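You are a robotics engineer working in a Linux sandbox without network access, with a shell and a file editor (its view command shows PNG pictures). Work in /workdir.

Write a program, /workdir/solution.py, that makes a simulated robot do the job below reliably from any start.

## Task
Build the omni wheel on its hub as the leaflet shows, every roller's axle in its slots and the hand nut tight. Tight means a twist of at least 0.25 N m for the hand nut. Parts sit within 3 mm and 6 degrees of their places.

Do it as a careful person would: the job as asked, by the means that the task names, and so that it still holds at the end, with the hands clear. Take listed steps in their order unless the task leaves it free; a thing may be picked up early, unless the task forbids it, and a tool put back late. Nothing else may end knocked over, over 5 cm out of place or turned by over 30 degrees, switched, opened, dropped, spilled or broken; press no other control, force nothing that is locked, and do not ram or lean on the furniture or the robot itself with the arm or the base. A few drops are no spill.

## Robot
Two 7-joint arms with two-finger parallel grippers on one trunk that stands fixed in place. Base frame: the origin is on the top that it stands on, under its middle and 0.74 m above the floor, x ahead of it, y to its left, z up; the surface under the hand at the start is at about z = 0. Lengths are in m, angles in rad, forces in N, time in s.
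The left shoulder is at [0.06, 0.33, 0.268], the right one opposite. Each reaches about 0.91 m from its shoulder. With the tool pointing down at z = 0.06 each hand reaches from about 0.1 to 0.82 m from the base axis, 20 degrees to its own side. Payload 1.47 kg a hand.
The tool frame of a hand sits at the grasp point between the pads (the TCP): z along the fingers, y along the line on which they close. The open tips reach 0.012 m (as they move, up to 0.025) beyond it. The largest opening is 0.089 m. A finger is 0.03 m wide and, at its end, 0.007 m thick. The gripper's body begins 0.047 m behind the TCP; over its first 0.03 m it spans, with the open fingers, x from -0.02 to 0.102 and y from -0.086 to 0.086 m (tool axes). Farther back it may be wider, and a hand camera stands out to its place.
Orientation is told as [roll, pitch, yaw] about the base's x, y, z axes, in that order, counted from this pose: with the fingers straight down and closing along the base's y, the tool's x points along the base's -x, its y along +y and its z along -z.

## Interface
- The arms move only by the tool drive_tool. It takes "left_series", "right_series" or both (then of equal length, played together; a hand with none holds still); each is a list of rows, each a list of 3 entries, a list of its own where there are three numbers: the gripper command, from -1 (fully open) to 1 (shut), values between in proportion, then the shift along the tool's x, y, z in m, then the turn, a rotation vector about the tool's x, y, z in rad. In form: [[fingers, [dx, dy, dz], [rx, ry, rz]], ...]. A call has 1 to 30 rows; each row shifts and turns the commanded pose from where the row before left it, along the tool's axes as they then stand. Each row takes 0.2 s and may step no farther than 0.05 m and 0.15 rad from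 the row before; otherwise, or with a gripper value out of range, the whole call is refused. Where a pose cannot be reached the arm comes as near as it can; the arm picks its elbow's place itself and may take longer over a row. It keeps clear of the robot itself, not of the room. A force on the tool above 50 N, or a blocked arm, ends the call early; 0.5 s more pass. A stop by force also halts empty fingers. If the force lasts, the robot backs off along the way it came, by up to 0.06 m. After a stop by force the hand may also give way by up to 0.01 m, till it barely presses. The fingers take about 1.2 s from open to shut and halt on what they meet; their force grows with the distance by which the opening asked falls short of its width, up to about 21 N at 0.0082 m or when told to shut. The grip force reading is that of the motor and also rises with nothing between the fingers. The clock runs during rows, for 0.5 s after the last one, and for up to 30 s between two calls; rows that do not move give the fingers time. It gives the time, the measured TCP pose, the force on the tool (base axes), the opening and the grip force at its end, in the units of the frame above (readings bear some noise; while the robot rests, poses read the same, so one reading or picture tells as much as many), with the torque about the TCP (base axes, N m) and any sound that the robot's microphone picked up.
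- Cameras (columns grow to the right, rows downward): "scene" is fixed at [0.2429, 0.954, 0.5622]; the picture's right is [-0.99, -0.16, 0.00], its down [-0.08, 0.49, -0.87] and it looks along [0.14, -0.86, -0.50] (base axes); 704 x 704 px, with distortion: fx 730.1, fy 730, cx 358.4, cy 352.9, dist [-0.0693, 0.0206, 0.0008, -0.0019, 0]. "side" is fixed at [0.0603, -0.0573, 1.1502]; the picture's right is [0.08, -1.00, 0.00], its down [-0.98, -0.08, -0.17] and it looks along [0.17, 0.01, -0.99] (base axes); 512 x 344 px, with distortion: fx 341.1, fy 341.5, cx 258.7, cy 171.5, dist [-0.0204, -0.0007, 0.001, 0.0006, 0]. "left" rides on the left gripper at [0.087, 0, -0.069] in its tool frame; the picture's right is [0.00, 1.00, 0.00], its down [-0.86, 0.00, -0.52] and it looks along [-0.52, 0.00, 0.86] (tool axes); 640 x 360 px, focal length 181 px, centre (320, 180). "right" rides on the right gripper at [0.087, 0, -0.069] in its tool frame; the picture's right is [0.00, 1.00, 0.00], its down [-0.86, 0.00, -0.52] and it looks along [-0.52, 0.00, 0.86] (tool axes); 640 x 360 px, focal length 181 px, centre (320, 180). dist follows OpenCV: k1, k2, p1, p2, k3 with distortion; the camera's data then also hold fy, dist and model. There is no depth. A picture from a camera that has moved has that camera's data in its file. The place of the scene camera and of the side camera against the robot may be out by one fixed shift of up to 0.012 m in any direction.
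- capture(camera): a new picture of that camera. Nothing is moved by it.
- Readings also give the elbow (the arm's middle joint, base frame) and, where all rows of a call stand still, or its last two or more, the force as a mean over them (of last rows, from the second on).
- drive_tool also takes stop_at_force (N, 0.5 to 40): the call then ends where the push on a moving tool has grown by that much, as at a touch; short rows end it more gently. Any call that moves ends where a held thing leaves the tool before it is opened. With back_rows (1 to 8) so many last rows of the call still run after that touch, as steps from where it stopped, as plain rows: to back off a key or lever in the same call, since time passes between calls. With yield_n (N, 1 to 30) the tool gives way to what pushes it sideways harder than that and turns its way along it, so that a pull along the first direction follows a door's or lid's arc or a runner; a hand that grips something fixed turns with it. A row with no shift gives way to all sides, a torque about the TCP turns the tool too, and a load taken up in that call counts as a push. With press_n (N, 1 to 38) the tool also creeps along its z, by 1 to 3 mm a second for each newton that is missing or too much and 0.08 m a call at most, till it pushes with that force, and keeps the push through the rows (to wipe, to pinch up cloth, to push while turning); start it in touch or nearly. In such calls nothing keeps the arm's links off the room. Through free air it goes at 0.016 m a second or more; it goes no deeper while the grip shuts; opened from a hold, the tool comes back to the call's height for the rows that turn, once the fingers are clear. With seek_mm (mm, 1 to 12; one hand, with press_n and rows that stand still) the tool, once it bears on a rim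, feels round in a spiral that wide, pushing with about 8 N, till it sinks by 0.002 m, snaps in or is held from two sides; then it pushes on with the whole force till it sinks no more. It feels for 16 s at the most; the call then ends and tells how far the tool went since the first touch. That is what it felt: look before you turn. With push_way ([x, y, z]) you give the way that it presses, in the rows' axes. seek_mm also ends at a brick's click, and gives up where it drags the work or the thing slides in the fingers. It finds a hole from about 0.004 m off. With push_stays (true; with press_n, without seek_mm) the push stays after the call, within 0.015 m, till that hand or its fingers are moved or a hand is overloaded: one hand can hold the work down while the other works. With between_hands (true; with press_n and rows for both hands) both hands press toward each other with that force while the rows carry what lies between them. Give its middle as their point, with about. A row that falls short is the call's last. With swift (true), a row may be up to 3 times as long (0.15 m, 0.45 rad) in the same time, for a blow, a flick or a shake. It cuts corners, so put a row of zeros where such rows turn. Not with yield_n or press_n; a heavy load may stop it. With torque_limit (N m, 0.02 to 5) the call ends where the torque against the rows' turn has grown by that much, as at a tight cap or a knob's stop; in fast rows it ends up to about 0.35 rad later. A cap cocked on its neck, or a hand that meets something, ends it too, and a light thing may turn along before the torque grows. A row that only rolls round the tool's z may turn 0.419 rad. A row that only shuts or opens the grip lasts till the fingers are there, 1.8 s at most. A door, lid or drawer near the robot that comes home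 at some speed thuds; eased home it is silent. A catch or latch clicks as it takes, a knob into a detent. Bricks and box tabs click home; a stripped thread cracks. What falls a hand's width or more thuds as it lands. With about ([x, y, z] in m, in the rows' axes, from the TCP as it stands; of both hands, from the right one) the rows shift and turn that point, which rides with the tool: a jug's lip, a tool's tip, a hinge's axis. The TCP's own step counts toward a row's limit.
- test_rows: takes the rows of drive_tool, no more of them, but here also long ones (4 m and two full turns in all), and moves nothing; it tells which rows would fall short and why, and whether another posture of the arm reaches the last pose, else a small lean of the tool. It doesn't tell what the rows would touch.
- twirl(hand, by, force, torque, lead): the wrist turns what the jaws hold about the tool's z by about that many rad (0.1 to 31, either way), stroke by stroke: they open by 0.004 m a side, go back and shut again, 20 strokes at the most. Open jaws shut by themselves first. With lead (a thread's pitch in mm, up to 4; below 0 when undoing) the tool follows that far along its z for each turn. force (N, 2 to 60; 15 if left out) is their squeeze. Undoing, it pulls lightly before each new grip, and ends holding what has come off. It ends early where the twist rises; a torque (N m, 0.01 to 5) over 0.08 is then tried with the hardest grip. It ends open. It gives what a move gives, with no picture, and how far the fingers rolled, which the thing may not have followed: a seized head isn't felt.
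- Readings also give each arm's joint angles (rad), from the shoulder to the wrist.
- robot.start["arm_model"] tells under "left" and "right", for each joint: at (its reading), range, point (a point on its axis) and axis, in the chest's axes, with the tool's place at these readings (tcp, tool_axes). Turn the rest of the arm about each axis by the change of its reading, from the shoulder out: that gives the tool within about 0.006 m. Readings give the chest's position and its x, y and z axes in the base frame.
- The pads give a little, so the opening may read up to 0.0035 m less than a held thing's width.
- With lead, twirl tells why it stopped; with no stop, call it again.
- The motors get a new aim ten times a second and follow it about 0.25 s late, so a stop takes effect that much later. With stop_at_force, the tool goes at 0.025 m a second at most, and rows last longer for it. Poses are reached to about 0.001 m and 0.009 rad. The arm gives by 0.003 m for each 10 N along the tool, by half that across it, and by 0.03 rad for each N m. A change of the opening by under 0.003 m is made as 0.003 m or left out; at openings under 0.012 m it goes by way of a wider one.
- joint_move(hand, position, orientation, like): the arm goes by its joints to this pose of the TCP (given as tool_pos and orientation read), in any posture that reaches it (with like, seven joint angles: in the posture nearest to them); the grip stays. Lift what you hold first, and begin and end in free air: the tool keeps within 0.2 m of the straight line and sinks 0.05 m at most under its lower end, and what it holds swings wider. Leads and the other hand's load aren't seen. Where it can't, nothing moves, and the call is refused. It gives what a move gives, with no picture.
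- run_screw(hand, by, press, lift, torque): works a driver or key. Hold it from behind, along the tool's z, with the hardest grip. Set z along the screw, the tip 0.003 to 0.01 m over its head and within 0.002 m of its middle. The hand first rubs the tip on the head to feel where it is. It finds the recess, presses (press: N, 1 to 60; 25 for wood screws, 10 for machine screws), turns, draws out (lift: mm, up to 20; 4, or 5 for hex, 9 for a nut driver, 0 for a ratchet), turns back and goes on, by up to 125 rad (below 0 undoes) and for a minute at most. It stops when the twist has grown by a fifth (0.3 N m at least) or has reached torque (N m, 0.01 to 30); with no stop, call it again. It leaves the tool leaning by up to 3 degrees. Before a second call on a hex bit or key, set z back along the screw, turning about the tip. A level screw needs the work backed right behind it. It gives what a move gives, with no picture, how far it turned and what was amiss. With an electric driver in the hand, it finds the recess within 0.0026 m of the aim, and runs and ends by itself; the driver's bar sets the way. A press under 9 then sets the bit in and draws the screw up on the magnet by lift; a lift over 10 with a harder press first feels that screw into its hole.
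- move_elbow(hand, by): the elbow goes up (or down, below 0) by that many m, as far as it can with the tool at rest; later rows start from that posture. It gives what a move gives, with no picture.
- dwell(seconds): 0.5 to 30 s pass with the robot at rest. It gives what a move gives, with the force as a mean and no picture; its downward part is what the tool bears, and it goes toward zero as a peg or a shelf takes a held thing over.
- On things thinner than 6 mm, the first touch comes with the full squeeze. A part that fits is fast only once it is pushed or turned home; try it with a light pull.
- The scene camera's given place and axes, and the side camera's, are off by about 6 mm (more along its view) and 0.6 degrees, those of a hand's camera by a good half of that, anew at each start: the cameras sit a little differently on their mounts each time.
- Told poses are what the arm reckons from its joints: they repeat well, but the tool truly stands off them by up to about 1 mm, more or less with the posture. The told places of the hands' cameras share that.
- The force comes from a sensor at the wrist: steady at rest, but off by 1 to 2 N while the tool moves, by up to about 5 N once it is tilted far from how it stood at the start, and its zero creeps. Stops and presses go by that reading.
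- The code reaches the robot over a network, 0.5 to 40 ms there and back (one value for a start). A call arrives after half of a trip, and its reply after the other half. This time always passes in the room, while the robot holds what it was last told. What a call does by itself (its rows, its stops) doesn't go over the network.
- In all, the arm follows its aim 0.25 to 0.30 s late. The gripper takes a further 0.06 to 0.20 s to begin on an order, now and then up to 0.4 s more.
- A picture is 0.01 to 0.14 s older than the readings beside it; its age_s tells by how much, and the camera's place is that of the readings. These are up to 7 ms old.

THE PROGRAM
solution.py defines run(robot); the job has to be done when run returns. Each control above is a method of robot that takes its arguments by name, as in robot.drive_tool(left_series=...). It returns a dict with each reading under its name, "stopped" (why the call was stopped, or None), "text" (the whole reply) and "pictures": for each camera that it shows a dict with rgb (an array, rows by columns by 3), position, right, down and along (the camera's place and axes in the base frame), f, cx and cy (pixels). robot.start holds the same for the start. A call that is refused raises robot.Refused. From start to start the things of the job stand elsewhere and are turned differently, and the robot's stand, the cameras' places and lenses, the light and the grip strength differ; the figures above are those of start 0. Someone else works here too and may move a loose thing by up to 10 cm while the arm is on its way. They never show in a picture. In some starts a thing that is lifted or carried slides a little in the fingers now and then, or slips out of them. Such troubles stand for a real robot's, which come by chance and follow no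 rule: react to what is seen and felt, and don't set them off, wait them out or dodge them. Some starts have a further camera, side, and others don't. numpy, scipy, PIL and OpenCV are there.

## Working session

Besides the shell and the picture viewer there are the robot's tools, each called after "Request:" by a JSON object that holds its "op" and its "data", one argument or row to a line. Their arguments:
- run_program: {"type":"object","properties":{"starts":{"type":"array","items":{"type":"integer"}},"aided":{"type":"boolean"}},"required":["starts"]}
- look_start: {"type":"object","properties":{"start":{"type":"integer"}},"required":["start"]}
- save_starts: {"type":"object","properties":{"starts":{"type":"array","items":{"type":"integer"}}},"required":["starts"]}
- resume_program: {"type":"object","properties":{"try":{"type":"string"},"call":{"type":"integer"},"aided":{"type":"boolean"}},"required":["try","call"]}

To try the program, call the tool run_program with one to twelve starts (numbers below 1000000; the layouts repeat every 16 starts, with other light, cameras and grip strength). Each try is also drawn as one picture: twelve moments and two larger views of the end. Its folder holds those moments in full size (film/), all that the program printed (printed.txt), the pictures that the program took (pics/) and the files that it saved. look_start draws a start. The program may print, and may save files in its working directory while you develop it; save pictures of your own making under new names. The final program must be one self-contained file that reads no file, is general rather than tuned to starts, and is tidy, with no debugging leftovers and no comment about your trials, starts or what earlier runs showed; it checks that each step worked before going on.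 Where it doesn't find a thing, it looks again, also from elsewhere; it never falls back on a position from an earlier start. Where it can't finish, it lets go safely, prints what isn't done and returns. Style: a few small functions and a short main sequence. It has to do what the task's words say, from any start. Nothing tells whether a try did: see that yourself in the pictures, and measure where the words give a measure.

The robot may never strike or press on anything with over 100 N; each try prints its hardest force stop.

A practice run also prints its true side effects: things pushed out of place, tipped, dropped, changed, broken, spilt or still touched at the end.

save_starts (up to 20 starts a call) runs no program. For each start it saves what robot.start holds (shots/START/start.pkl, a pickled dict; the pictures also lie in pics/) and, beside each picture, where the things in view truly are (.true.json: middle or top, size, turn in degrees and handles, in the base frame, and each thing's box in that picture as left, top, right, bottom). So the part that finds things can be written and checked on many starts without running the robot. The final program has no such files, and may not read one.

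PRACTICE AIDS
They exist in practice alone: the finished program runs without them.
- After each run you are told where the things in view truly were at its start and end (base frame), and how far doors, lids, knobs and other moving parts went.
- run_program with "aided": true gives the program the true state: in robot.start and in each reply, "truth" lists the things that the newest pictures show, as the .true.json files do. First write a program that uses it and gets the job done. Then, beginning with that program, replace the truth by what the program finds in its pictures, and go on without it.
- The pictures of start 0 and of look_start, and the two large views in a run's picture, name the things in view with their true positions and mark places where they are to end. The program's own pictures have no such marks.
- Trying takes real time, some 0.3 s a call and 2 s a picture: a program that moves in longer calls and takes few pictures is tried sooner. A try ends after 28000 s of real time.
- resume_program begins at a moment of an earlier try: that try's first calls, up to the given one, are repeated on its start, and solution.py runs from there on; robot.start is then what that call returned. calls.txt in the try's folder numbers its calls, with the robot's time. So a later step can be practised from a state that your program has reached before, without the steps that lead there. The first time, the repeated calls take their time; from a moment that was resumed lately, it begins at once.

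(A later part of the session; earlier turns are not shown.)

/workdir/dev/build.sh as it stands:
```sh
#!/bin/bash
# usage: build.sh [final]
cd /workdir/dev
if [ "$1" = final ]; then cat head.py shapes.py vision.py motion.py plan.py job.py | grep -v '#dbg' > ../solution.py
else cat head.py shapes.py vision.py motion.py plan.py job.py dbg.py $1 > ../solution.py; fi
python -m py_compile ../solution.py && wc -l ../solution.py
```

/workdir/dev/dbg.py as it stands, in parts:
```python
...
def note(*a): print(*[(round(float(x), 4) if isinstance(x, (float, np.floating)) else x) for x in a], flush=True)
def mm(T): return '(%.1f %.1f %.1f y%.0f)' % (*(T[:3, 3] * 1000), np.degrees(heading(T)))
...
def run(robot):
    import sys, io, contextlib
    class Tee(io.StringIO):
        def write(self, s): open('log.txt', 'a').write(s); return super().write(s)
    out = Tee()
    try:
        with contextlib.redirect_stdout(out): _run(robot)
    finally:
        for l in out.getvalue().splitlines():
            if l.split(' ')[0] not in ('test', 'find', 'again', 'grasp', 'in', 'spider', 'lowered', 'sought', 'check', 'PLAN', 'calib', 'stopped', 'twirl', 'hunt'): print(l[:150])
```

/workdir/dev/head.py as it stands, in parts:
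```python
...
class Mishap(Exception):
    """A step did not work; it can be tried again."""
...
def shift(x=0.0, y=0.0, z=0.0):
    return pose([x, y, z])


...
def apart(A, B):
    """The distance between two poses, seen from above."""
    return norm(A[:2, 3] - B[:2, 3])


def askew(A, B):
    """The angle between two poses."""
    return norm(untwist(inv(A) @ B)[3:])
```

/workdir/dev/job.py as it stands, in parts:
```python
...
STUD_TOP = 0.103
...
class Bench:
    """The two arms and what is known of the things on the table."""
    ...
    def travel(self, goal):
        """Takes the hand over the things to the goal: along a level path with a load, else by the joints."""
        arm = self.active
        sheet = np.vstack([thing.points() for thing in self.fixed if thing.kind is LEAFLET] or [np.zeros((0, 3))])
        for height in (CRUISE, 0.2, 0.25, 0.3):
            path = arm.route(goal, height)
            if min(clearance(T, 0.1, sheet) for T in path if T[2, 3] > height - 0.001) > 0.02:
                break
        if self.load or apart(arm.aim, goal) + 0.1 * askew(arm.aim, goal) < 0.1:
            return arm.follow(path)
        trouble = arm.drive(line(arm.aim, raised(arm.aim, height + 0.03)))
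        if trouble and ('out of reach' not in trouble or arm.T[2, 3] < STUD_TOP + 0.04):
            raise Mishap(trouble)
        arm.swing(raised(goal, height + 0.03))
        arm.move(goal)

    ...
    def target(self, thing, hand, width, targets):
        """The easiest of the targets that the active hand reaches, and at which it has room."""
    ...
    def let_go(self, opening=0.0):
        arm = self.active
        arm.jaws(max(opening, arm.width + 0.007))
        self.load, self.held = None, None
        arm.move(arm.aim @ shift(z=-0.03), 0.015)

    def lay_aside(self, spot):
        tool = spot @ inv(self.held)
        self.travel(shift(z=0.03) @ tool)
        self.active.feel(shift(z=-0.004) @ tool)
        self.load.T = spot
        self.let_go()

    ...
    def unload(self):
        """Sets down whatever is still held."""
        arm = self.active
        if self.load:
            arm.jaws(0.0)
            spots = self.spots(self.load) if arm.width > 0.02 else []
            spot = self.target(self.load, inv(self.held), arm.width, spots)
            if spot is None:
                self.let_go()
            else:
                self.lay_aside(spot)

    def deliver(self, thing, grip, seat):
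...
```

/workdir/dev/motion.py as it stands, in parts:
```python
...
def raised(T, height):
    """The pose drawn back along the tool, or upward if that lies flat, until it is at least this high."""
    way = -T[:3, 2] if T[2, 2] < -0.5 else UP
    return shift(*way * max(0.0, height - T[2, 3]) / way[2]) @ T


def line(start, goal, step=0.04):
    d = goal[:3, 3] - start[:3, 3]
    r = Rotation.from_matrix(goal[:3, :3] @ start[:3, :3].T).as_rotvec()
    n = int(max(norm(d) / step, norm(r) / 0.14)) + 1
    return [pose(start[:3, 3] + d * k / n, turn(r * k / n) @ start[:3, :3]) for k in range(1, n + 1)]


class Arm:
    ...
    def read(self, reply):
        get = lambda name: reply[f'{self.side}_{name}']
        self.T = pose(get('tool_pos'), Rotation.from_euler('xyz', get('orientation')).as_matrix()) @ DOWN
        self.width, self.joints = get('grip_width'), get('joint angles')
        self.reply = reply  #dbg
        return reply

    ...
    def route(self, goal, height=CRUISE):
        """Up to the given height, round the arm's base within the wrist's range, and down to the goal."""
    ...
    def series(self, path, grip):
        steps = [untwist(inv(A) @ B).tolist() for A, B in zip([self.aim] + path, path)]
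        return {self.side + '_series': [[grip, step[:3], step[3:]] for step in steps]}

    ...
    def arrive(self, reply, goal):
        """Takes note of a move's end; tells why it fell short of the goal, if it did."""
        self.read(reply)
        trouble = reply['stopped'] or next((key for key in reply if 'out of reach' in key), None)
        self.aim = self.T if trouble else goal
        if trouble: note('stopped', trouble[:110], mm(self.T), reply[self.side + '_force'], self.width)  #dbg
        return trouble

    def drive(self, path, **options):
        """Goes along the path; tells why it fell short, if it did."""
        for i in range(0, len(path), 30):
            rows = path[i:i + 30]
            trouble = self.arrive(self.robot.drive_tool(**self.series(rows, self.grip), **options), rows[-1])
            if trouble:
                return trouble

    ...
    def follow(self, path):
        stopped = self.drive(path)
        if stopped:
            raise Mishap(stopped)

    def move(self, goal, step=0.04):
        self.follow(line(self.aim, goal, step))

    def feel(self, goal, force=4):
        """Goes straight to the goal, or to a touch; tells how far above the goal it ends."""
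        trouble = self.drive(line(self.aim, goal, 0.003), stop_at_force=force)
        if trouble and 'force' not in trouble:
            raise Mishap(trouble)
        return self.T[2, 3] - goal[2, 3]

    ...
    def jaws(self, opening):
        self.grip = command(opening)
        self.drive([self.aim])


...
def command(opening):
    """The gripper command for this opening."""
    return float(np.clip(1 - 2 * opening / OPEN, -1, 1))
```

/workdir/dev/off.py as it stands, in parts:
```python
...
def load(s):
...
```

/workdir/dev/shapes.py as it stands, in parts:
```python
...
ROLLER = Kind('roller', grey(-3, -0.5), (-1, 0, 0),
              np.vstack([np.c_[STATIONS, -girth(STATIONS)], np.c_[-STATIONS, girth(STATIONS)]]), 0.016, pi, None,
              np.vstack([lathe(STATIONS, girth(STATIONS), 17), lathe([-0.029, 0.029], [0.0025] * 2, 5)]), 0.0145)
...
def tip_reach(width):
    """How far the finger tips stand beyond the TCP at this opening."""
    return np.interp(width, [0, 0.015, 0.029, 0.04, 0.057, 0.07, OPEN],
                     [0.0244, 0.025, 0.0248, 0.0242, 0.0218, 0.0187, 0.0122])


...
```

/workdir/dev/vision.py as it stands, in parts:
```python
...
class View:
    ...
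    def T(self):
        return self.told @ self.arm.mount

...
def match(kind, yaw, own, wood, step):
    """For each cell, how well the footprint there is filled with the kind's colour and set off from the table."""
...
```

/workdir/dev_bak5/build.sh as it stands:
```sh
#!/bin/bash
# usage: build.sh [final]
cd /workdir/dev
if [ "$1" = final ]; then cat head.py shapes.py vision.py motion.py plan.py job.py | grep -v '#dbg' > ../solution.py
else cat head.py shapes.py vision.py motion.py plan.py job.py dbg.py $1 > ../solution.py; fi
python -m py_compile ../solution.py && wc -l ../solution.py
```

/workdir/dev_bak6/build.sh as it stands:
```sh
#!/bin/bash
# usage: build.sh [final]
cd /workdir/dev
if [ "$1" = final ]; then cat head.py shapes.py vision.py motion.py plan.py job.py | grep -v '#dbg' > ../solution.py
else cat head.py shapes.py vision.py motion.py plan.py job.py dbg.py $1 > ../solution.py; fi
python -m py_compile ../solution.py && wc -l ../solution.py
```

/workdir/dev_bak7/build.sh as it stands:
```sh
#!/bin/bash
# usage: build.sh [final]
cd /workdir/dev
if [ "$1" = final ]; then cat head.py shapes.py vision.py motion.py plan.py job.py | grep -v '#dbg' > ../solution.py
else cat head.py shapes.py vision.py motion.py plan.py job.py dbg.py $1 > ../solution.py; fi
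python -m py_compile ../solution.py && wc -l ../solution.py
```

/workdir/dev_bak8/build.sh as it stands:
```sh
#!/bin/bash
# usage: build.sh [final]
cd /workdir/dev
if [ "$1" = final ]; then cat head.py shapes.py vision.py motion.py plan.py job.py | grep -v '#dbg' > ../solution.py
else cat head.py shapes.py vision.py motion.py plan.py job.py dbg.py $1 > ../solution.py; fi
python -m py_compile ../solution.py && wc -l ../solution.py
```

Request:
{"op": "run_program", "data": {
  "starts": [0,3,5,7,9,12],
  "aided": true
}}

```text
start 0: the program crashed; ended at 117 s after 107 calls; force stops 0; side effects: wh roller3 is still touched; picture: runs/042_start0/film.png
truly, at the start (base frame, m): lower spider middle [0.248, 0.155, 0.005], turned -129.0 degrees; double spider middle [0.493, 0.187, 0.013], turned -102.0 degrees; top spider middle [0.447, 0.426, 0.008], turned 20.0 degrees; wheel roller middle [0.368, -0.371, 0.014], turned 8.0 degrees; wheel roller middle [0.56, -0.302, 0.014], turned -79.0 degrees; wheel roller middle [0.156, -0.087, 0.014], turned -47.0 degrees; wheel roller middle [0.22, 0.012, 0.014], turned -13.0 degrees; wheel roller middle [0.267, -0.105, 0.014], turned 104.0 degrees; wheel roller middle [0.496, -0.132, 0.014], turned 104.0 degrees; wheel roller middle [0.129, -0.211, 0.014], turned -94.0 degrees; wheel roller middle [0.484, -0.055, 0.014], turned -101.0 degrees; thick washer middle [0.442, 0.036, 0.005], turned 97.0 degrees; hand nut middle [0.573, -0.225, 0.009], turned 71.0 degrees; wheel leaflet middle [0.687, 0.069, 0.133], turned -91.0 degrees; wheel hub middle [0.295, 0.0, 0.062], turned -90.0 degrees
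truly, at the end (base frame, m): lower spider middle [0.248, 0.155, 0.005], turned -129.0 degrees; double spider middle [0.493, 0.187, 0.013], turned -102.0 degrees; top spider middle [0.447, 0.426, 0.008], turned 20.0 degrees; wheel roller middle [0.368, -0.371, 0.014], turned 8.0 degrees; wheel roller middle [0.56, -0.302, 0.014], turned -79.0 degrees; wheel roller middle [0.156, -0.087, 0.014], turned -47.0 degrees; wheel roller middle [0.217, 0.013, 0.047], turned -12.0 degrees; wheel roller middle [0.267, -0.105, 0.014], turned 104.0 degrees; wheel roller middle [0.496, -0.132, 0.014], turned 104.0 degrees; wheel roller middle [0.129, -0.211, 0.014], turned -94.0 degrees; wheel roller middle [0.484, -0.055, 0.014], turned -101.0 degrees; thick washer middle [0.442, 0.036, 0.005], turned 97.0 degrees; hand nut middle [0.573, -0.225, 0.009], turned 71.0 degrees; wheel hub middle [0.295, 0.0, 0.062], turned -90.0 degrees; tennis ball middle [0.27, 0.31, 0.037], turned 88.0 degrees; small green dish middle [0.27, 0.31, 0.01], turned -92.0 degrees
Traceback (most recent call last):
  File "solution.py", line 1359, in run
    with contextlib.redirect_stdout(io.StringIO()): _outer(robot)
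                                                    ~~~~~~^^^^^^^
  File "solution.py", line 1310, in run
    with contextlib.redirect_stdout(out): _run(robot)
                                          ~~~~^^^^^^^
  File "solution.py", line 1333, in _run
    g = q + np.r_[rng.uniform(-.25, .25), rng.uniform(-.7, .7), 0, rng.uniform(-.5, .5), 0, 0]
        ~~^~~~~~~~~~~~~~~~~~~~~~~~~~~~~~~~~~~~~~~~~~~~~~~~~~~~~~~~~~~~~~~~~~~~~~~~~~~~~~~~~~~~
ValueError: operands could not be broadcast together with shapes (7,) (6,)

start 3: the program crashed; ended at 115 s after 106 calls; force stops 0; side effects: wh roller6 is still touched; picture: runs/042_start3/film.png
truly, at the start (base frame, m): lower spider middle [0.284, 0.453, 0.005], turned -78.0 degrees; double spider middle [0.435, 0.358, 0.013], turned -7.0 degrees; top spider middle [0.48, 0.563, 0.008], turned -4.0 degrees; wheel roller middle [0.237, -0.15, 0.014], turned 64.0 degrees; wheel roller middle [0.132, 0.078, 0.014], turned 34.0 degrees; wheel roller middle [0.144, 0.212, 0.014], turned -137.0 degrees; wheel roller middle [0.541, 0.076, 0.014], turned -36.0 degrees; wheel roller middle [0.165, 0.324, 0.014], turned 6.0 degrees; wheel roller middle [0.432, 0.239, 0.014], turned 34.0 degrees; wheel roller middle [0.311, 0.151, 0.014], turned 109.0 degrees; wheel roller middle [0.545, -0.027, 0.014], turned -5.0 degrees; thick washer middle [0.523, 0.238, 0.005], turned 83.0 degrees; hand nut middle [0.215, 0.129, 0.009], turned 108.0 degrees; wheel hub middle [0.295, 0.25, 0.062], turned -90.0 degrees; tennis ball middle [0.13, 0.523, 0.037], turned 126.0 degrees; small green dish middle [0.13, 0.523, 0.01], turned -54.0 degrees
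truly, at the end (base frame, m): lower spider middle [0.284, 0.453, 0.005], turned -78.0 degrees; double spider middle [0.435, 0.358, 0.013], turned -7.0 degrees; top spider middle [0.48, 0.563, 0.008], turned -4.0 degrees; wheel roller middle [0.237, -0.15, 0.014], turned 64.0 degrees; wheel roller middle [0.132, 0.078, 0.014], turned 34.0 degrees; wheel roller middle [0.144, 0.212, 0.014], turned -137.0 degrees; wheel roller middle [0.541, 0.076, 0.014], turned -36.0 degrees; wheel roller middle [0.165, 0.324, 0.014], turned 6.0 degrees; wheel roller middle [0.432, 0.239, 0.014], turned 34.0 degrees; wheel roller middle [0.311, 0.152, 0.044], turned 109.0 degrees; wheel roller middle [0.545, -0.027, 0.014], turned -5.0 degrees; thick washer middle [0.523, 0.238, 0.005], turned 83.0 degrees; hand nut middle [0.215, 0.129, 0.009], turned 108.0 degrees; wheel hub middle [0.295, 0.25, 0.062], turned -90.0 degrees; wheel leaflet middle [0.684, 0.301, 0.133], turned -89.0 degrees; tennis ball middle [0.13, 0.523, 0.037], turned 126.0 degrees
Traceback (most recent call last):
  File "solution.py", line 1359, in run
    with contextlib.redirect_stdout(io.StringIO()): _outer(robot)
                                                    ~~~~~~^^^^^^^
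  File "solution.py", line 1310, in run
    with contextlib.redirect_stdout(out): _run(robot)
                                          ~~~~^^^^^^^
  File "solution.py", line 1333, in _run
    g = q + np.r_[rng.uniform(-.25, .25), rng.uniform(-.7, .7), 0, rng.uniform(-.5, .5), 0, 0]
        ~~^~~~~~~~~~~~~~~~~~~~~~~~~~~~~~~~~~~~~~~~~~~~~~~~~~~~~~~~~~~~~~~~~~~~~~~~~~~~~~~~~~~~
ValueError: operands could not be broadcast together with shapes (7,) (6,)

start 5: the program crashed; ended at 114 s after 104 calls; force stops 0; side effects: wh roller0 is still touched; picture: runs/042_start5/film.png
truly, at the start (base frame, m): lower spider middle [0.213, 0.176, 0.005], turned 145.0 degrees; double spider middle [0.445, 0.164, 0.013], turned -175.0 degrees; top spider middle [0.433, 0.332, 0.008], turned 144.0 degrees; wheel roller middle [0.396, 0.051, 0.014], turned 173.0 degrees; wheel roller middle [0.461, -0.177, 0.015], turned -90.0 degrees; wheel roller middle [0.28, -0.377, 0.014], turned -166.0 degrees; wheel roller middle [0.177, -0.268, 0.014], turned -172.0 degrees; wheel roller middle [0.466, 0.048, 0.014], turned -139.0 degrees; wheel roller middle [0.464, -0.365, 0.014], turned -60.0 degrees; wheel roller middle [0.198, -0.06, 0.014], turned -136.0 degrees; wheel roller middle [0.363, -0.183, 0.018], turned 174.0 degrees; thick washer middle [0.502, -0.258, 0.005], turned 121.0 degrees; hand nut middle [0.505, -0.065, 0.009], turned -23.0 degrees; wheel hub middle [0.295, 0.05, 0.062], turned -90.0 degrees; wheel leaflet middle [0.678, 0.065, 0.133], turned -91.0 degrees; tennis ball middle [0.255, 0.336, 0.037], turned 93.0 degrees
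truly, at the end (base frame, m): lower spider middle [0.213, 0.176, 0.005], turned 145.0 degrees; double spider middle [0.445, 0.164, 0.013], turned -175.0 degrees; top spider middle [0.433, 0.332, 0.008], turned 144.0 degrees; wheel roller middle [0.396, 0.051, 0.045], turned 173.0 degrees; wheel roller middle [0.461, -0.177, 0.015], turned -90.0 degrees; wheel roller middle [0.28, -0.377, 0.014], turned -166.0 degrees; wheel roller middle [0.177, -0.268, 0.014], turned -172.0 degrees; wheel roller middle [0.466, 0.048, 0.014], turned -139.0 degrees; wheel roller middle [0.464, -0.365, 0.014], turned -60.0 degrees; wheel roller middle [0.198, -0.06, 0.014], turned -136.0 degrees; wheel roller middle [0.363, -0.183, 0.018], turned 174.0 degrees; thick washer middle [0.502, -0.258, 0.005], turned 121.0 degrees; hand nut middle [0.505, -0.065, 0.009], turned -23.0 degrees; wheel hub middle [0.295, 0.05, 0.062], turned -90.0 degrees; wheel leaflet middle [0.678, 0.065, 0.133], turned -91.0 degrees; tennis ball middle [0.255, 0.336, 0.037], turned 93.0 degrees
Traceback (most recent call last):
  File "solution.py", line 1359, in run
    with contextlib.redirect_stdout(io.StringIO()): _outer(robot)
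                                                    ~~~~~~^^^^^^^
  File "solution.py", line 1310, in run
    with contextlib.redirect_stdout(out): _run(robot)
                                          ~~~~^^^^^^^
  File "solution.py", line 1333, in _run
    g = q + np.r_[rng.uniform(-.25, .25), rng.uniform(-.7, .7), 0, rng.uniform(-.5, .5), 0, 0]
        ~~^~~~~~~~~~~~~~~~~~~~~~~~~~~~~~~~~~~~~~~~~~~~~~~~~~~~~~~~~~~~~~~~~~~~~~~~~~~~~~~~~~~~
ValueError: operands could not be broadcast together with shapes (7,) (6,)

start 7: the program crashed; ended at 115 s after 103 calls; force stops 0; side effects: wh roller1 is still touched; picture: runs/042_start7/film.png
truly, at the start (base frame, m): lower spider middle [0.222, 0.222, 0.005], turned 69.0 degrees; double spider middle [0.383, 0.219, 0.013], turned -84.0 degrees; top spider middle [0.523, 0.445, 0.008], turned 70.0 degrees; wheel roller middle [0.405, -0.306, 0.017], turned -166.0 degrees; wheel roller middle [0.151, 0.002, 0.014], turned -45.0 degrees; wheel roller middle [0.179, -0.244, 0.014], turned 129.0 degrees; wheel roller middle [0.537, -0.118, 0.014], turned -94.0 degrees; wheel roller middle [0.426, 0.052, 0.014], turned -25.0 degrees; wheel roller middle [0.145, -0.154, 0.014], turned 172.0 degrees; wheel roller middle [0.562, -0.302, 0.014], turned 48.0 degrees; wheel roller middle [0.418, -0.371, 0.014], turned -76.0 degrees; thick washer middle [0.559, -0.219, 0.005], turned 6.0 degrees; hand nut middle [0.499, 0.027, 0.009], turned 86.0 degrees; wheel hub middle [0.295, 0.05, 0.062], turned -90.0 degrees; wheel leaflet middle [0.69, 0.088, 0.133], turned -91.0 degrees
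truly, at the end (base frame, m): lower spider middle [0.222, 0.222, 0.005], turned 69.0 degrees; double spider middle [0.383, 0.219, 0.013], turned -84.0 degrees; top spider middle [0.523, 0.445, 0.008], turned 70.0 degrees; wheel roller middle [0.405, -0.306, 0.017], turned -166.0 degrees; wheel roller middle [0.151, 0.002, 0.045], turned -45.0 degrees; wheel roller middle [0.179, -0.244, 0.014], turned 129.0 degrees; wheel roller middle [0.537, -0.118, 0.014], turned -94.0 degrees; wheel roller middle [0.426, 0.052, 0.014], turned -25.0 degrees; wheel roller middle [0.145, -0.154, 0.014], turned 172.0 degrees; wheel roller middle [0.562, -0.302, 0.014], turned 48.0 degrees; wheel roller middle [0.418, -0.371, 0.014], turned -76.0 degrees; thick washer middle [0.559, -0.219, 0.005], turned 6.0 degrees; hand nut middle [0.499, 0.027, 0.009], turned 86.0 degrees; wheel hub middle [0.295, 0.05, 0.062], turned -90.0 degrees; tennis ball middle [0.231, 0.388, 0.037], turned 97.0 degrees; small green dish middle [0.231, 0.388, 0.01], turned -83.0 degrees
Traceback (most recent call last):
  File "solution.py", line 1359, in run
    with contextlib.redirect_stdout(io.StringIO()): _outer(robot)
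                                                    ~~~~~~^^^^^^^
  File "solution.py", line 1310, in run
    with contextlib.redirect_stdout(out): _run(robot)
                                          ~~~~^^^^^^^
  File "solution.py", line 1333, in _run
    g = q + np.r_[rng.uniform(-.25, .25), rng.uniform(-.7, .7), 0, rng.uniform(-.5, .5), 0, 0]
        ~~^~~~~~~~~~~~~~~~~~~~~~~~~~~~~~~~~~~~~~~~~~~~~~~~~~~~~~~~~~~~~~~~~~~~~~~~~~~~~~~~~~~~
ValueError: operands could not be broadcast together with shapes (7,) (6,)

start 9: the program crashed; ended at 120 s after 104 calls; force stops 0; side effects: wh roller6 is still touched; picture: runs/042_start9/film.png
truly, at the start (base frame, m): lower spider middle [0.24, 0.16, 0.005], turned 3.0 degrees; double spider middle [0.417, 0.243, 0.013], turned -59.0 degrees; top spider middle [0.416, 0.475, 0.008], turned -160.0 degrees; wheel roller middle [0.142, -0.253, 0.014], turned -147.0 degrees; wheel roller middle [0.479, 0.107, 0.014], turned 98.0 degrees; wheel roller middle [0.555, -0.241, 0.014], turned 102.0 degrees; wheel roller middle [0.545, -0.151, 0.014], turned -132.0 degrees; wheel roller middle [0.433, 0.022, 0.014], turned 55.0 degrees; wheel roller middle [0.143, -0.052, 0.014], turned -41.0 degrees; wheel roller middle [0.254, -0.048, 0.014], turned -135.0 degrees; wheel roller middle [0.544, 0.034, 0.014], turned 92.0 degrees; thick washer middle [0.19, 0.046, 0.005], turned 132.0 degrees; hand nut middle [0.306, -0.38, 0.009], turned -47.0 degrees; wheel leaflet middle [0.698, 0.023, 0.133], turned -89.0 degrees; wheel hub middle [0.295, 0.05, 0.062], turned -90.0 degrees
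truly, at the end (base frame, m): lower spider middle [0.24, 0.16, 0.005], turned 3.0 degrees; double spider middle [0.417, 0.243, 0.013], turned -59.0 degrees; top spider middle [0.416, 0.475, 0.008], turned -160.0 degrees; wheel roller middle [0.142, -0.253, 0.014], turned -147.0 degrees; wheel roller middle [0.479, 0.107, 0.014], turned 98.0 degrees; wheel roller middle [0.555, -0.241, 0.014], turned 102.0 degrees; wheel roller middle [0.545, -0.151, 0.014], turned -132.0 degrees; wheel roller middle [0.433, 0.022, 0.014], turned 55.0 degrees; wheel roller middle [0.143, -0.052, 0.014], turned -41.0 degrees; wheel roller middle [0.253, -0.048, 0.045], turned -135.0 degrees; wheel roller middle [0.544, 0.034, 0.014], turned 92.0 degrees; thick washer middle [0.19, 0.046, 0.005], turned 132.0 degrees; hand nut middle [0.306, -0.38, 0.009], turned -47.0 degrees; wheel hub middle [0.295, 0.05, 0.062], turned -90.0 degrees; tennis ball middle [0.253, 0.349, 0.037], turned 60.0 degrees; small green dish middle [0.253, 0.349, 0.01], turned -120.0 degrees
Traceback (most recent call last):
  File "solution.py", line 1359, in run
    with contextlib.redirect_stdout(io.StringIO()): _outer(robot)
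                                                    ~~~~~~^^^^^^^
  File "solution.py", line 1310, in run
    with contextlib.redirect_stdout(out): _run(robot)
                                          ~~~~^^^^^^^
  File "solution.py", line 1333, in _run
    g = q + np.r_[rng.uniform(-.25, .25), rng.uniform(-.7, .7), 0, rng.uniform(-.5, .5), 0, 0]
        ~~^~~~~~~~~~~~~~~~~~~~~~~~~~~~~~~~~~~~~~~~~~~~~~~~~~~~~~~~~~~~~~~~~~~~~~~~~~~~~~~~~~~~
ValueError: operands could not be broadcast together with shapes (7,) (6,)

start 12: the program crashed; ended at 116 s after 104 calls; force stops 0; side effects: wh roller5 is still touched; picture: runs/042_start12/film.png
truly, at the start (base frame, m): lower spider middle [0.123, 0.188, 0.005], turned 122.0 degrees; double spider middle [0.414, 0.319, 0.013], turned -86.0 degrees; top spider middle [0.455, 0.492, 0.008], turned 123.0 degrees; wheel roller middle [0.293, 0.278, 0.014], turned 62.0 degrees; wheel roller middle [0.536, 0.054, 0.014], turned 153.0 degrees; wheel roller middle [0.502, -0.043, 0.014], turned -131.0 degrees; wheel roller middle [0.58, -0.117, 0.014], turned 124.0 degrees; wheel roller middle [0.237, -0.278, 0.014], turned 1.0 degrees; wheel roller middle [0.238, 0.036, 0.014], turned 89.0 degrees; wheel roller middle [0.492, -0.167, 0.014], turned 58.0 degrees; wheel roller middle [0.439, 0.072, 0.014], turned 48.0 degrees; thick washer middle [0.5, 0.14, 0.005], turned -88.0 degrees; hand nut middle [0.433, 0.161, 0.009], turned 68.0 degrees; wheel hub middle [0.295, 0.15, 0.062], turned -90.0 degrees; wheel leaflet middle [0.703, 0.191, 0.133], turned -92.0 degrees; tennis ball middle [0.159, 0.446, 0.037], turned 92.0 degrees
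truly, at the end (base frame, m): lower spider middle [0.123, 0.188, 0.005], turned 122.0 degrees; double spider middle [0.414, 0.319, 0.013], turned -86.0 degrees; top spider middle [0.455, 0.492, 0.008], turned 123.0 degrees; wheel roller middle [0.293, 0.278, 0.014], turned 62.0 degrees; wheel roller middle [0.536, 0.054, 0.014], turned 153.0 degrees; wheel roller middle [0.502, -0.043, 0.014], turned -131.0 degrees; wheel roller middle [0.58, -0.117, 0.014], turned 124.0 degrees; wheel roller middle [0.237, -0.278, 0.014], turned 1.0 degrees; wheel roller middle [0.238, 0.037, 0.044], turned 88.0 degrees; wheel roller middle [0.492, -0.167, 0.014], turned 58.0 degrees; wheel roller middle [0.439, 0.072, 0.014], turned 48.0 degrees; thick washer middle [0.5, 0.14, 0.005], turned -88.0 degrees; hand nut middle [0.433, 0.161, 0.009], turned 68.0 degrees; wheel hub middle [0.295, 0.15, 0.062], turned -90.0 degrees; tennis ball middle [0.159, 0.446, 0.037], turned 92.0 degrees; small green dish middle [0.159, 0.446, 0.01], turned -88.0 degrees
Traceback (most recent call last):
  File "solution.py", line 1359, in run
    with contextlib.redirect_stdout(io.StringIO()): _outer(robot)
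                                                    ~~~~~~^^^^^^^
  File "solution.py", line 1310, in run
    with contextlib.redirect_stdout(out): _run(robot)
                                          ~~~~^^^^^^^
  File "solution.py", line 1333, in _run
    g = q + np.r_[rng.uniform(-.25, .25), rng.uniform(-.7, .7), 0, rng.uniform(-.5, .5), 0, 0]
        ~~^~~~~~~~~~~~~~~~~~~~~~~~~~~~~~~~~~~~~~~~~~~~~~~~~~~~~~~~~~~~~~~~~~~~~~~~~~~~~~~~~~~~
ValueError: operands could not be broadcast together with shapes (7,) (6,)
```

```bash
cd /workdir; sed -i 's/rng.uniform(-.5, .5), 0, 0\]/rng.uniform(-.5, .5), 0, 0, 0]/' dev/x10.py; dev/build.sh x10.py
```

```text
1359 ../solution.py
```

Request:
{"op": "run_program", "data": {
  "starts": [0,3,5,7,9,12],
  "aided": true
}}

```text
start 0: the program ran to its end; ended at 778 s after 686 calls; force stops 0; side effects: none; picture: runs/043_start0/film.png
truly, at the start (base frame, m): lower spider middle [0.248, 0.155, 0.005], turned -129.0 degrees; double spider middle [0.493, 0.187, 0.013], turned -102.0 degrees; top spider middle [0.447, 0.426, 0.008], turned 20.0 degrees; wheel roller middle [0.368, -0.371, 0.014], turned 8.0 degrees; wheel roller middle [0.56, -0.302, 0.014], turned -79.0 degrees; wheel roller middle [0.156, -0.087, 0.014], turned -47.0 degrees; wheel roller middle [0.22, 0.012, 0.014], turned -13.0 degrees; wheel roller middle [0.267, -0.105, 0.014], turned 104.0 degrees; wheel roller middle [0.496, -0.132, 0.014], turned 104.0 degrees; wheel roller middle [0.129, -0.211, 0.014], turned -94.0 degrees; wheel roller middle [0.484, -0.055, 0.014], turned -101.0 degrees; thick washer middle [0.442, 0.036, 0.005], turned 97.0 degrees; hand nut middle [0.573, -0.225, 0.009], turned 71.0 degrees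; wheel leaflet middle [0.687, 0.069, 0.133], turned -91.0 degrees; wheel hub middle [0.295, 0.0, 0.062], turned -90.0 degrees
truly, at the end (base frame, m): lower spider middle [0.246, 0.155, 0.005], turned -129.0 degrees; double spider middle [0.493, 0.187, 0.013], turned -102.0 degrees; top spider middle [0.447, 0.426, 0.008], turned 20.0 degrees; wheel roller middle [0.368, -0.371, 0.014], turned 8.0 degrees; wheel roller middle [0.56, -0.302, 0.014], turned -79.0 degrees; wheel roller middle [0.419, -0.167, 0.019], turned 33.0 degrees; wheel roller middle [0.115, 0.265, 0.014], turned -5.0 degrees; wheel roller middle [0.36, 0.091, 0.015], turned 168.0 degrees; wheel roller middle [0.497, -0.303, 0.015], turned 107.0 degrees; wheel roller middle [0.43, 0.085, 0.015], turned -176.0 degrees; wheel roller middle [0.285, 0.143, 0.021], turned 146.0 degrees; thick washer middle [0.442, 0.036, 0.005], turned 97.0 degrees; hand nut middle [0.573, -0.225, 0.009], turned 71.0 degrees; tennis ball middle [0.27, 0.31, 0.037], turned 87.0 degrees; small green dish middle [0.27, 0.311, 0.01], turned -93.0 degrees

start 3: the program ran to its end; ended at 1013 s after 892 calls; force stops 0; side effects: none; picture: runs/043_start3/film.png
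truly, at the start (base frame, m): lower spider middle [0.284, 0.453, 0.005], turned -78.0 degrees; double spider middle [0.435, 0.358, 0.013], turned -7.0 degrees; top spider middle [0.48, 0.563, 0.008], turned -4.0 degrees; wheel roller middle [0.237, -0.15, 0.014], turned 64.0 degrees; wheel roller middle [0.132, 0.078, 0.014], turned 34.0 degrees; wheel roller middle [0.144, 0.212, 0.014], turned -137.0 degrees; wheel roller middle [0.541, 0.076, 0.014], turned -36.0 degrees; wheel roller middle [0.165, 0.324, 0.014], turned 6.0 degrees; wheel roller middle [0.432, 0.239, 0.014], turned 34.0 degrees; wheel roller middle [0.311, 0.151, 0.014], turned 109.0 degrees; wheel roller middle [0.545, -0.027, 0.014], turned -5.0 degrees; thick washer middle [0.523, 0.238, 0.005], turned 83.0 degrees; hand nut middle [0.215, 0.129, 0.009], turned 108.0 degrees; wheel hub middle [0.295, 0.25, 0.062], turned -90.0 degrees; tennis ball middle [0.13, 0.523, 0.037], turned 126.0 degrees; small green dish middle [0.13, 0.523, 0.01], turned -54.0 degrees
truly, at the end (base frame, m): lower spider middle [0.284, 0.453, 0.005], turned -78.0 degrees; double spider middle [0.422, 0.29, 0.013], turned -12.0 degrees; top spider middle [0.48, 0.563, 0.008], turned -4.0 degrees; wheel roller middle [0.181, 0.105, 0.015], turned -145.0 degrees; wheel roller middle [0.139, 0.14, 0.015], turned 177.0 degrees; wheel roller middle [0.144, 0.212, 0.014], turned -137.0 degrees; wheel roller middle [0.325, 0.012, 0.019], turned -100.0 degrees; wheel roller middle [0.165, 0.324, 0.014], turned 6.0 degrees; wheel roller middle [0.317, -0.073, 0.026], turned -142.0 degrees; wheel roller middle [0.462, -0.048, 0.015], turned -161.0 degrees; wheel roller middle [0.379, -0.041, 0.019], turned -129.0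 degrees; thick washer middle [0.524, 0.238, 0.005], turned 83.0 degrees; hand nut middle [0.216, 0.154, 0.009], turned 115.0 degrees; tennis ball middle [0.13, 0.523, 0.037], turned 126.0 degrees; small green dish middle [0.13, 0.523, 0.01], turned -54.0 degrees; wheel hub middle [0.295, 0.25, 0.062], turned -90.0 degrees

start 5: the program ran to its end; ended at 829 s after 738 calls; force stops 0; side effects: none; picture: runs/043_start5/film.png
truly, at the start (base frame, m): lower spider middle [0.213, 0.176, 0.005], turned 145.0 degrees; double spider middle [0.445, 0.164, 0.013], turned -175.0 degrees; top spider middle [0.433, 0.332, 0.008], turned 144.0 degrees; wheel roller middle [0.396, 0.051, 0.014], turned 173.0 degrees; wheel roller middle [0.461, -0.177, 0.015], turned -90.0 degrees; wheel roller middle [0.28, -0.377, 0.014], turned -166.0 degrees; wheel roller middle [0.177, -0.268, 0.014], turned -172.0 degrees; wheel roller middle [0.466, 0.048, 0.014], turned -139.0 degrees; wheel roller middle [0.464, -0.365, 0.014], turned -60.0 degrees; wheel roller middle [0.198, -0.06, 0.014], turned -136.0 degrees; wheel roller middle [0.363, -0.183, 0.018], turned 174.0 degrees; thick washer middle [0.502, -0.258, 0.005], turned 121.0 degrees; hand nut middle [0.505, -0.065, 0.009], turned -23.0 degrees; wheel hub middle [0.295, 0.05, 0.062], turned -90.0 degrees; wheel leaflet middle [0.678, 0.065, 0.133], turned -91.0 degrees; tennis ball middle [0.255, 0.336, 0.037], turned 93.0 degrees
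truly, at the end (base frame, m): lower spider middle [0.213, 0.176, 0.005], turned 145.0 degrees; double spider middle [0.446, 0.165, 0.013], turned -174.0 degrees; top spider middle [0.433, 0.332, 0.008], turned 144.0 degrees; wheel roller middle [0.363, -0.116, 0.021], turned 164.0 degrees; wheel roller middle [0.328, -0.167, 0.019], turned 36.0 degrees; wheel roller middle [0.469, -0.172, 0.015], turned 46.0 degrees; wheel roller middle [0.261, -0.161, 0.015], turned -95.0 degrees; wheel roller middle [0.405, 0.105, 0.016], turned 134.0 degrees; wheel roller middle [0.467, -0.245, 0.015], turned 141.0 degrees; wheel roller middle [0.358, -0.148, 0.037], turned -108.0 degrees; wheel roller middle [0.363, -0.184, 0.018], turned 172.0 degrees; thick washer middle [0.504, -0.258, 0.005], turned 120.0 degrees; hand nut middle [0.506, -0.081, 0.009], turned 17.0 degrees; tennis ball middle [0.255, 0.336, 0.037], turned 93.0 degrees; small green dish middle [0.255, 0.336, 0.01], turned -87.0 degrees

start 7: the program crashed; ended at 605 s after 549 calls; force stops 0; side effects: wh roller6 is still touched; picture: runs/043_start7/film.png
truly, at the start (base frame, m): lower spider middle [0.222, 0.222, 0.005], turned 69.0 degrees; double spider middle [0.383, 0.219, 0.013], turned -84.0 degrees; top spider middle [0.523, 0.445, 0.008], turned 70.0 degrees; wheel roller middle [0.405, -0.306, 0.017], turned -166.0 degrees; wheel roller middle [0.151, 0.002, 0.014], turned -45.0 degrees; wheel roller middle [0.179, -0.244, 0.014], turned 129.0 degrees; wheel roller middle [0.537, -0.118, 0.014], turned -94.0 degrees; wheel roller middle [0.426, 0.052, 0.014], turned -25.0 degrees; wheel roller middle [0.145, -0.154, 0.014], turned 172.0 degrees; wheel roller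 middle [0.562, -0.302, 0.014], turned 48.0 degrees; wheel roller middle [0.418, -0.371, 0.014], turned -76.0 degrees; thick washer middle [0.559, -0.219, 0.005], turned 6.0 degrees; hand nut middle [0.499, 0.027, 0.009], turned 86.0 degrees; wheel hub middle [0.295, 0.05, 0.062], turned -90.0 degrees; wheel leaflet middle [0.69, 0.088, 0.133], turned -91.0 degrees
truly, at the end (base frame, m): lower spider middle [0.222, 0.222, 0.005], turned 69.0 degrees; double spider middle [0.383, 0.219, 0.013], turned -84.0 degrees; top spider middle [0.523, 0.445, 0.008], turned 70.0 degrees; wheel roller middle [0.405, -0.306, 0.017], turned -166.0 degrees; wheel roller middle [0.225, -0.235, 0.015], turned 140.0 degrees; wheel roller middle [0.178, -0.244, 0.014], turned 131.0 degrees; wheel roller middle [0.338, -0.131, 0.018], turned -103.0 degrees; wheel roller middle [0.324, -0.085, 0.019], turned -33.0 degrees; wheel roller middle [0.32, -0.248, 0.019], turned -155.0 degrees; wheel roller middle [0.505, -0.252, 0.106], turned -21.0 degrees; wheel roller middle [0.718, -0.265, 0.015], turned 170.0 degrees; thick washer middle [0.56, -0.218, 0.005], turned 6.0 degrees; hand nut middle [0.499, 0.027, 0.009], turned 86.0 degrees; wheel hub middle [0.295, 0.05, 0.062], turned -90.0 degrees; wheel leaflet middle [0.69, 0.088, 0.133], turned -91.0 degrees
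Traceback (most recent call last):
  File "solution.py", line 1340, in _run
    arm.move(A)
    ~~~~~~~~^^^
  File "solution.py", line 645, in move
    self.follow(line(self.aim, goal, step))
    ~~~~~~~~~~~^^^^^^^^^^^^^^^^^^^^^^^^^^^^
  File "solution.py", line 642, in follow
    raise Mishap(stopped)
<run_path>.Mishap: left hand out of reach, approached as far as the arm can

During handling of the above exception, another exception occurred:

Traceback (most recent call last):
  File "solution.py", line 1359, in run
    with contextlib.redirect_stdout(io.StringIO()): _outer(robot)
                                                    ~~~~~~^^^^^^^
  File "solution.py", line 1310, in run
    with contextlib.redirect_stdout(out): _run(robot)
                                          ~~~~^^^^^^^
  File "solution.py", line 1354, in _run
    print('R mishap', str(e)[:50]); bench.unload(); bench.survey()
                                    ~~~~~~~~~~~~^^
  File "solution.py", line 1188, in unload
    self.lay_aside(spot)
    ~~~~~~~~~~~~~~^^^^^^
  File "solution.py", line 1053, in lay_aside
    self.travel(shift(z=0.03) @ tool)
    ~~~~~~~~~~~^^^^^^^^^^^^^^^^^^^^^^
  File "solution.py", line 810, in travel
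    return arm.follow(path)
           ~~~~~~~~~~^^^^^^
  File "solution.py", line 642, in follow
    raise Mishap(stopped)
<run_path>.Mishap: left hand out of reach, approached as far as the arm can

start 9: the program ran to its end; ended at 958 s after 821 calls; force stops 0; side effects: none; picture: runs/043_start9/film.png
truly, at the start (base frame, m): lower spider middle [0.24, 0.16, 0.005], turned 3.0 degrees; double spider middle [0.417, 0.243, 0.013], turned -59.0 degrees; top spider middle [0.416, 0.475, 0.008], turned -160.0 degrees; wheel roller middle [0.142, -0.253, 0.014], turned -147.0 degrees; wheel roller middle [0.479, 0.107, 0.014], turned 98.0 degrees; wheel roller middle [0.555, -0.241, 0.014], turned 102.0 degrees; wheel roller middle [0.545, -0.151, 0.014], turned -132.0 degrees; wheel roller middle [0.433, 0.022, 0.014], turned 55.0 degrees; wheel roller middle [0.143, -0.052, 0.014], turned -41.0 degrees; wheel roller middle [0.254, -0.048, 0.014], turned -135.0 degrees; wheel roller middle [0.544, 0.034, 0.014], turned 92.0 degrees; thick washer middle [0.19, 0.046, 0.005], turned 132.0 degrees; hand nut middle [0.306, -0.38, 0.009], turned -47.0 degrees; wheel leaflet middle [0.698, 0.023, 0.133], turned -89.0 degrees; wheel hub middle [0.295, 0.05, 0.062], turned -90.0 degrees
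truly, at the end (base frame, m): lower spider middle [0.24, 0.16, 0.005], turned 3.0 degrees; double spider middle [0.409, 0.252, 0.013], turned -79.0 degrees; top spider middle [0.416, 0.475, 0.008], turned -160.0 degrees; wheel roller middle [0.187, -0.043, 0.015], turned -29.0 degrees; wheel roller middle [0.668, -0.302, 0.015], turned -43.0 degrees; wheel roller middle [0.368, -0.189, 0.019], turned 109.0 degrees; wheel roller middle [0.376, -0.008, 0.015], turned -132.0 degrees; wheel roller middle [0.318, 0.13, 0.015], turned 38.0 degrees; wheel roller middle [0.33, 0.013, 0.023], turned 153.0 degrees; wheel roller middle [-0.011, 0.095, 0.015], turned 6.0 degrees; wheel roller middle [0.355, -0.056, 0.015], turned -35.0 degrees; thick washer middle [0.19, 0.046, 0.005], turned 132.0 degrees; hand nut middle [0.306, -0.38, 0.009], turned -47.0 degrees; tennis ball middle [0.253, 0.349, 0.037], turned 60.0 degrees; small green dish middle [0.253, 0.349, 0.01], turned -120.0 degrees

start 12: the program ran to its end; ended at 962 s after 827 calls; force stops 0; side effects: none; picture: runs/043_start12/film.png
truly, at the start (base frame, m): lower spider middle [0.123, 0.188, 0.005], turned 122.0 degrees; double spider middle [0.414, 0.319, 0.013], turned -86.0 degrees; top spider middle [0.455, 0.492, 0.008], turned 123.0 degrees; wheel roller middle [0.293, 0.278, 0.014], turned 62.0 degrees; wheel roller middle [0.536, 0.054, 0.014], turned 153.0 degrees; wheel roller middle [0.502, -0.043, 0.014], turned -131.0 degrees; wheel roller middle [0.58, -0.117, 0.014], turned 124.0 degrees; wheel roller middle [0.237, -0.278, 0.014], turned 1.0 degrees; wheel roller middle [0.238, 0.036, 0.014], turned 89.0 degrees; wheel roller middle [0.492, -0.167,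 0.014], turned 58.0 degrees; wheel roller middle [0.439, 0.072, 0.014], turned 48.0 degrees; thick washer middle [0.5, 0.14, 0.005], turned -88.0 degrees; hand nut middle [0.433, 0.161, 0.009], turned 68.0 degrees; wheel hub middle [0.295, 0.15, 0.062], turned -90.0 degrees; wheel leaflet middle [0.703, 0.191, 0.133], turned -92.0 degrees; tennis ball middle [0.159, 0.446, 0.037], turned 92.0 degrees
truly, at the end (base frame, m): lower spider middle [0.123, 0.188, 0.005], turned 122.0 degrees; double spider middle [0.414, 0.319, 0.013], turned -86.0 degrees; top spider middle [0.455, 0.492, 0.008], turned 123.0 degrees; wheel roller middle [0.412, 0.0, 0.019], turned 158.0 degrees; wheel roller middle [0.407, -0.043, 0.022], turned 73.0 degrees; wheel roller middle [0.587, 0.209, 0.015], turned 47.0 degrees; wheel roller middle [0.386, 0.1, 0.015], turned 176.0 degrees; wheel roller middle [0.237, -0.278, 0.014], turned 1.0 degrees; wheel roller middle [0.595, 0.333, 0.015], turned -149.0 degrees; wheel roller middle [0.377, -0.019, 0.027], turned 11.0 degrees; wheel roller middle [0.467, -0.06, 0.015], turned 90.0 degrees; thick washer middle [0.5, 0.14, 0.005], turned -87.0 degrees; hand nut middle [0.447, 0.157, 0.009], turned 42.0 degrees; tennis ball middle [0.159, 0.446, 0.037], turned 92.0 degrees; small green dish middle [0.159, 0.446, 0.01], turned -88.0 degrees
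```

```bash
cd /workdir; grep -h '^R ' runs/043_*/log.txt | grep -v drop | sort | uniq -c; python - <<'E'
import glob,re,collections,numpy as np
D=collections.defaultdict(list)
for f in glob.glob('runs/043_*/log.txt'):
    for l in open(f):
        m=re.match(r'R drop (\S+) (\S+) (\S+) \[(.*?)\]',l)
        if m: D[m[1],m[2]].append(int(m[4].split(',')[0]) if m[4] else -1)
for k in sorted(D): print(k,sorted(D[k]))
E
```

```text
      1 R mishap left hand out of reach, approached as far as the a
      2 R mishap the fingers met something
      4 R no path
('0.065', '0.04') [31, 33, 35, 38, 41, 42, 45, 47, 48, 56, 60, 63, 67, 69, 84, 85, 91, 98]
('0.09', '0.02') [16, 22, 26, 30, 34, 37, 47, 53, 53, 62, 65, 84, 88, 92, 96, 112, 113, 127, 148, 164, 192]
('0.09', '0.04') [38, 38, 39, 41, 44, 48, 49, 52, 58, 61, 68, 76, 78, 85, 92, 102, 115, 129, 131, 200, 230, 246]
('0.17', '0.02') [2, 17, 28, 44, 45, 54, 59, 59, 82, 86, 94, 115, 118, 126, 137, 143, 151, 204, 204, 248, 284]
('0.17', '0.04') [13, 26, 31, 45, 52, 56, 62, 75, 79, 86, 111, 148, 159, 166, 171, 197, 209, 234, 341, 445]
```

```bash
cd /workdir; for r in 041_start70 041_start74 041_start77 043_start7; do echo == $r; grep -v '^test\|^find\|force on the tool changed' runs/$r/log.txt | grep -h -B3 '^stopped.*out of reach' | sed 's/  */ /g; s/\[ /[/g' | cut -c1-250 | head -24; done
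```

```text
== 041_start70
calib right (245.1 100.4 -0.0 y-0) [0.34 -2.36 -7.75 -1.16 2.04 2.4 ] 0.8547
PLAN lower spider right 3.5 (62.1 145.9 3.5 y132) [0. 0. -0.02 0. 0. 0. ] 0.058 0.072 seat (245.1 100.4 36.2 y-0) [0.48 1.57 0.03 5.54 0.01 0. -0. ] [0.47 1.16 0.06 1.17 -0. 0. 0. ] 74.4
again (59.1 148.1 -0.0 y133) [3.69 0.71 -3.56 5.66 7.87 6.31] 0.9843
stopped right hand out of reach, approached as far as the arm can (59.5 146.8 170.0 y-47) [0.4, -0.3, -0.3] 0.0721
lower spider: right hand out of reach, approached as far as the arm can
stopped right hand out of reach, approached as far as the arm can (59.9 146.7 171.2 y-47) [0.9, -0.6, 0.2] 0.0887
== 041_start74
check 0.0442 1.7929 [0.0, -0.1, 0.6] 378.2
PLAN roller left 4.6 (145.4 -192.0 16.1 y119) [0. 0. -0.02 0. 0. -1.57] 0.058 0.072 seat (261.2 16.8 68.2 y-45) [0.53 -1.4 0.03 5.05 -0.06 0.14 0. ] [0.37 -1. 0.08 1.78 -0. 0. 0. ] 99.6
again (145.7 -192.5 16.1 y119) [-0.61 -0. 0.01 -0. -0.03 -0.21] 0.9875
stopped left hand out of reach, approached as far as the arm can (168.6 -182.6 181.8 y29) [-0.2, 0.2, 0.2] 0.072
== 041_start77
again (23.1 -214.1 14.5 y-71) [1.26 0.57 -0.09 -0. -2.95 -19.53] 0.975
again (23.1 -214.0 14.5 y-72) [-0.1 0.05 -0.01 0. -1.16 -7.66] 0.978
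grasp 0.029 0.0288 (18.9 -209.1 32.4 y106) [0.06 0.48 0.14]
stopped right hand out of reach, approached as far as the arm can (10.4 -104.9 160.4 y125) [-0.2, 0.0, -0.9] 0.0288
roller: right hand out of reach, approached as far as the arm can
stopped right hand out of reach, approached as far as the arm can (10.2 -104.6 161.4 y125) [-0.2, -0.1, -0.4] 0.0357
roller: right hand out of reach, approached as far as the arm can
stopped right hand out of reach, approached as far as the arm can (10.2 -104.6 161.3 y125) [-0.1, -0.1, -0.2] 0.0888
--
again (41.3 -144.0 14.5 y125) [-1.69 1.28 -0.19 -0. 0.03 0.2 ] 1.0
again (41.6 -143.3 15.9 y125) [0.38 -0.45 1.5 -150. -1.24 1.87] 0.7808
grasp 0.058 0.058 (41.5 -143.2 31.8 y35) [-0.1 0.08 0.32]
stopped left hand out of reach, approached as far as the arm can (44.4 -142.6 160.8 y35) [0.2, 0.0, 0.0] 0.058
== 043_start7
again (511.6 -255.9 14.5 y70) [-0.25 -0.3 -0.09 -0. 2.02 -6.53] 1.0
again (511.5 -255.9 14.5 y70) [-0.03 0.09 0.03 0. -0.08 0.27] 0.7713
grasp 0.058 0.0579 (507.2 -254.6 29.8 y-20) [0.05 -0.24 0.43]
stopped left hand out of reach, approached as far as the arm can (506.1 -254.0 83.5 y-20) [-0.1, -0.3, -0.9] 0.0579
R mishap left hand out of reach, approached as far as the a
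stopped left hand out of reach, approached as far as the arm can (503.2 -251.2 122.2 y-20) [-0.1, 0.1, 0.2] 0.0579
```

```bash
cd /workdir; python - <<'E'
p='/workdir/dev/job.py'; s=open(p).read()
a='''        if self.load or apart(arm.aim, goal) + 0.1 * askew(arm.aim, goal) < 0.1:
            return arm.follow(path)
        trouble = arm.drive(line(arm.aim, raised(arm.aim, height + 0.03)))
        if trouble and ('out of reach' not in trouble or arm.T[2, 3] < STUD_TOP + 0.04):
            raise Mishap(trouble)
'''
b='''        if (self.load or apart(arm.aim, goal) + 0.1 * askew(arm.aim, goal) < 0.1) and arm.attains(path):
            return
        if self.load: note('swing loaded', mm(arm.T), mm(goal))  #dbg
        if not arm.attains(line(arm.aim, raised(arm.aim, height + 0.03))) and arm.T[2, 3] < STUD_TOP + 0.04:
            raise Mishap('the way up is out of reach')
'''
assert a in s; s=s.replace(a,b)
a='''"""Takes the hand over the things to the goal: along a level path with a load, else by the joints."""'''
b='''"""Takes the hand over the things to the goal: with a load by a level path if it can, else by the joints."""'''
assert a in s; s=s.replace(a,b)
a='''        """Sets down whatever is still held."""
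        arm = self.active
        if self.load:
            arm.jaws(0.0)
            spots = self.spots(self.load) if arm.width > 0.02 else []
            spot = self.target(self.load, inv(self.held), arm.width, spots)
            if spot is None:
                self.let_go()
            else:
                self.lay_aside(spot)
'''
b='''        """Sets down whatever is still held: on a free spot, or else right below the hand."""
        arm = self.active
        if not self.load:
            return
        arm.jaws(0.0)
        if arm.width > 0.02:
            spot = self.target(self.load, inv(self.held), arm.width, self.spots(self.load))
            if spot is not None:
                return self.lay_aside(spot)
            note('set down here', mm(arm.T))  #dbg
            with suppress(Mishap):
                arm.feel(shift(z=tip_reach(arm.width) - arm.aim[2, 3]) @ arm.aim)
        self.let_go()
'''
assert a in s; s=s.replace(a,b)
open(p,'w').write(s)
p='/workdir/dev/motion.py'; s=open(p).read()
a='''    def move(self, goal, step=0.04):'''
b='''    def attains(self, path):
        """Follows the path as far as the arm reaches; tells whether that is to its end."""
        trouble = self.drive(path)
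        if trouble and 'out of reach' not in trouble:
            raise Mishap(trouble)
        return not trouble

    def move(self, goal, step=0.04):'''
assert a in s; s=s.replace(a,b)
open(p,'w').write(s)
E
cat > dev/x11.py <<'E'
# experiment: parts are dropped on the way, once each, with some chance
_plain, _travel = _run, Bench.travel
def _run(robot):
    rng = np.random.default_rng(int(robot.start['pictures']['left']['rgb'].sum())); done = set()
    def travel(self, goal):
        arm, step = self.active, len(self.built)
        if self.load and step not in done and apart(arm.aim, goal) > .03:
            done.add(step)
            if rng.random() < (.25 if self.load.kind is ROLLER else .4):
                path = arm.route(goal); k = int(rng.integers(1, min(len(path), 18))); path = path[:k + 3]
                rows = arm.series(path, 1.0)
                for r in rows[arm.side + '_series'][k:]: r[0] = command(arm.width + .012)
                arm.arrive(robot.drive_tool(**rows), path[-1]); arm.grip = command(arm.width)
                raise Mishap('left the tool, forced ' + mm(arm.T))
        _travel(self, goal)
    Bench.travel = travel
    _plain(robot)
E
sed -i "s/'twirl', 'hunt')/'twirl', 'hunt', 'swing')/" dev/dbg.py; dev/build.sh x11.py
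```

```text
1340 ../solution.py
```

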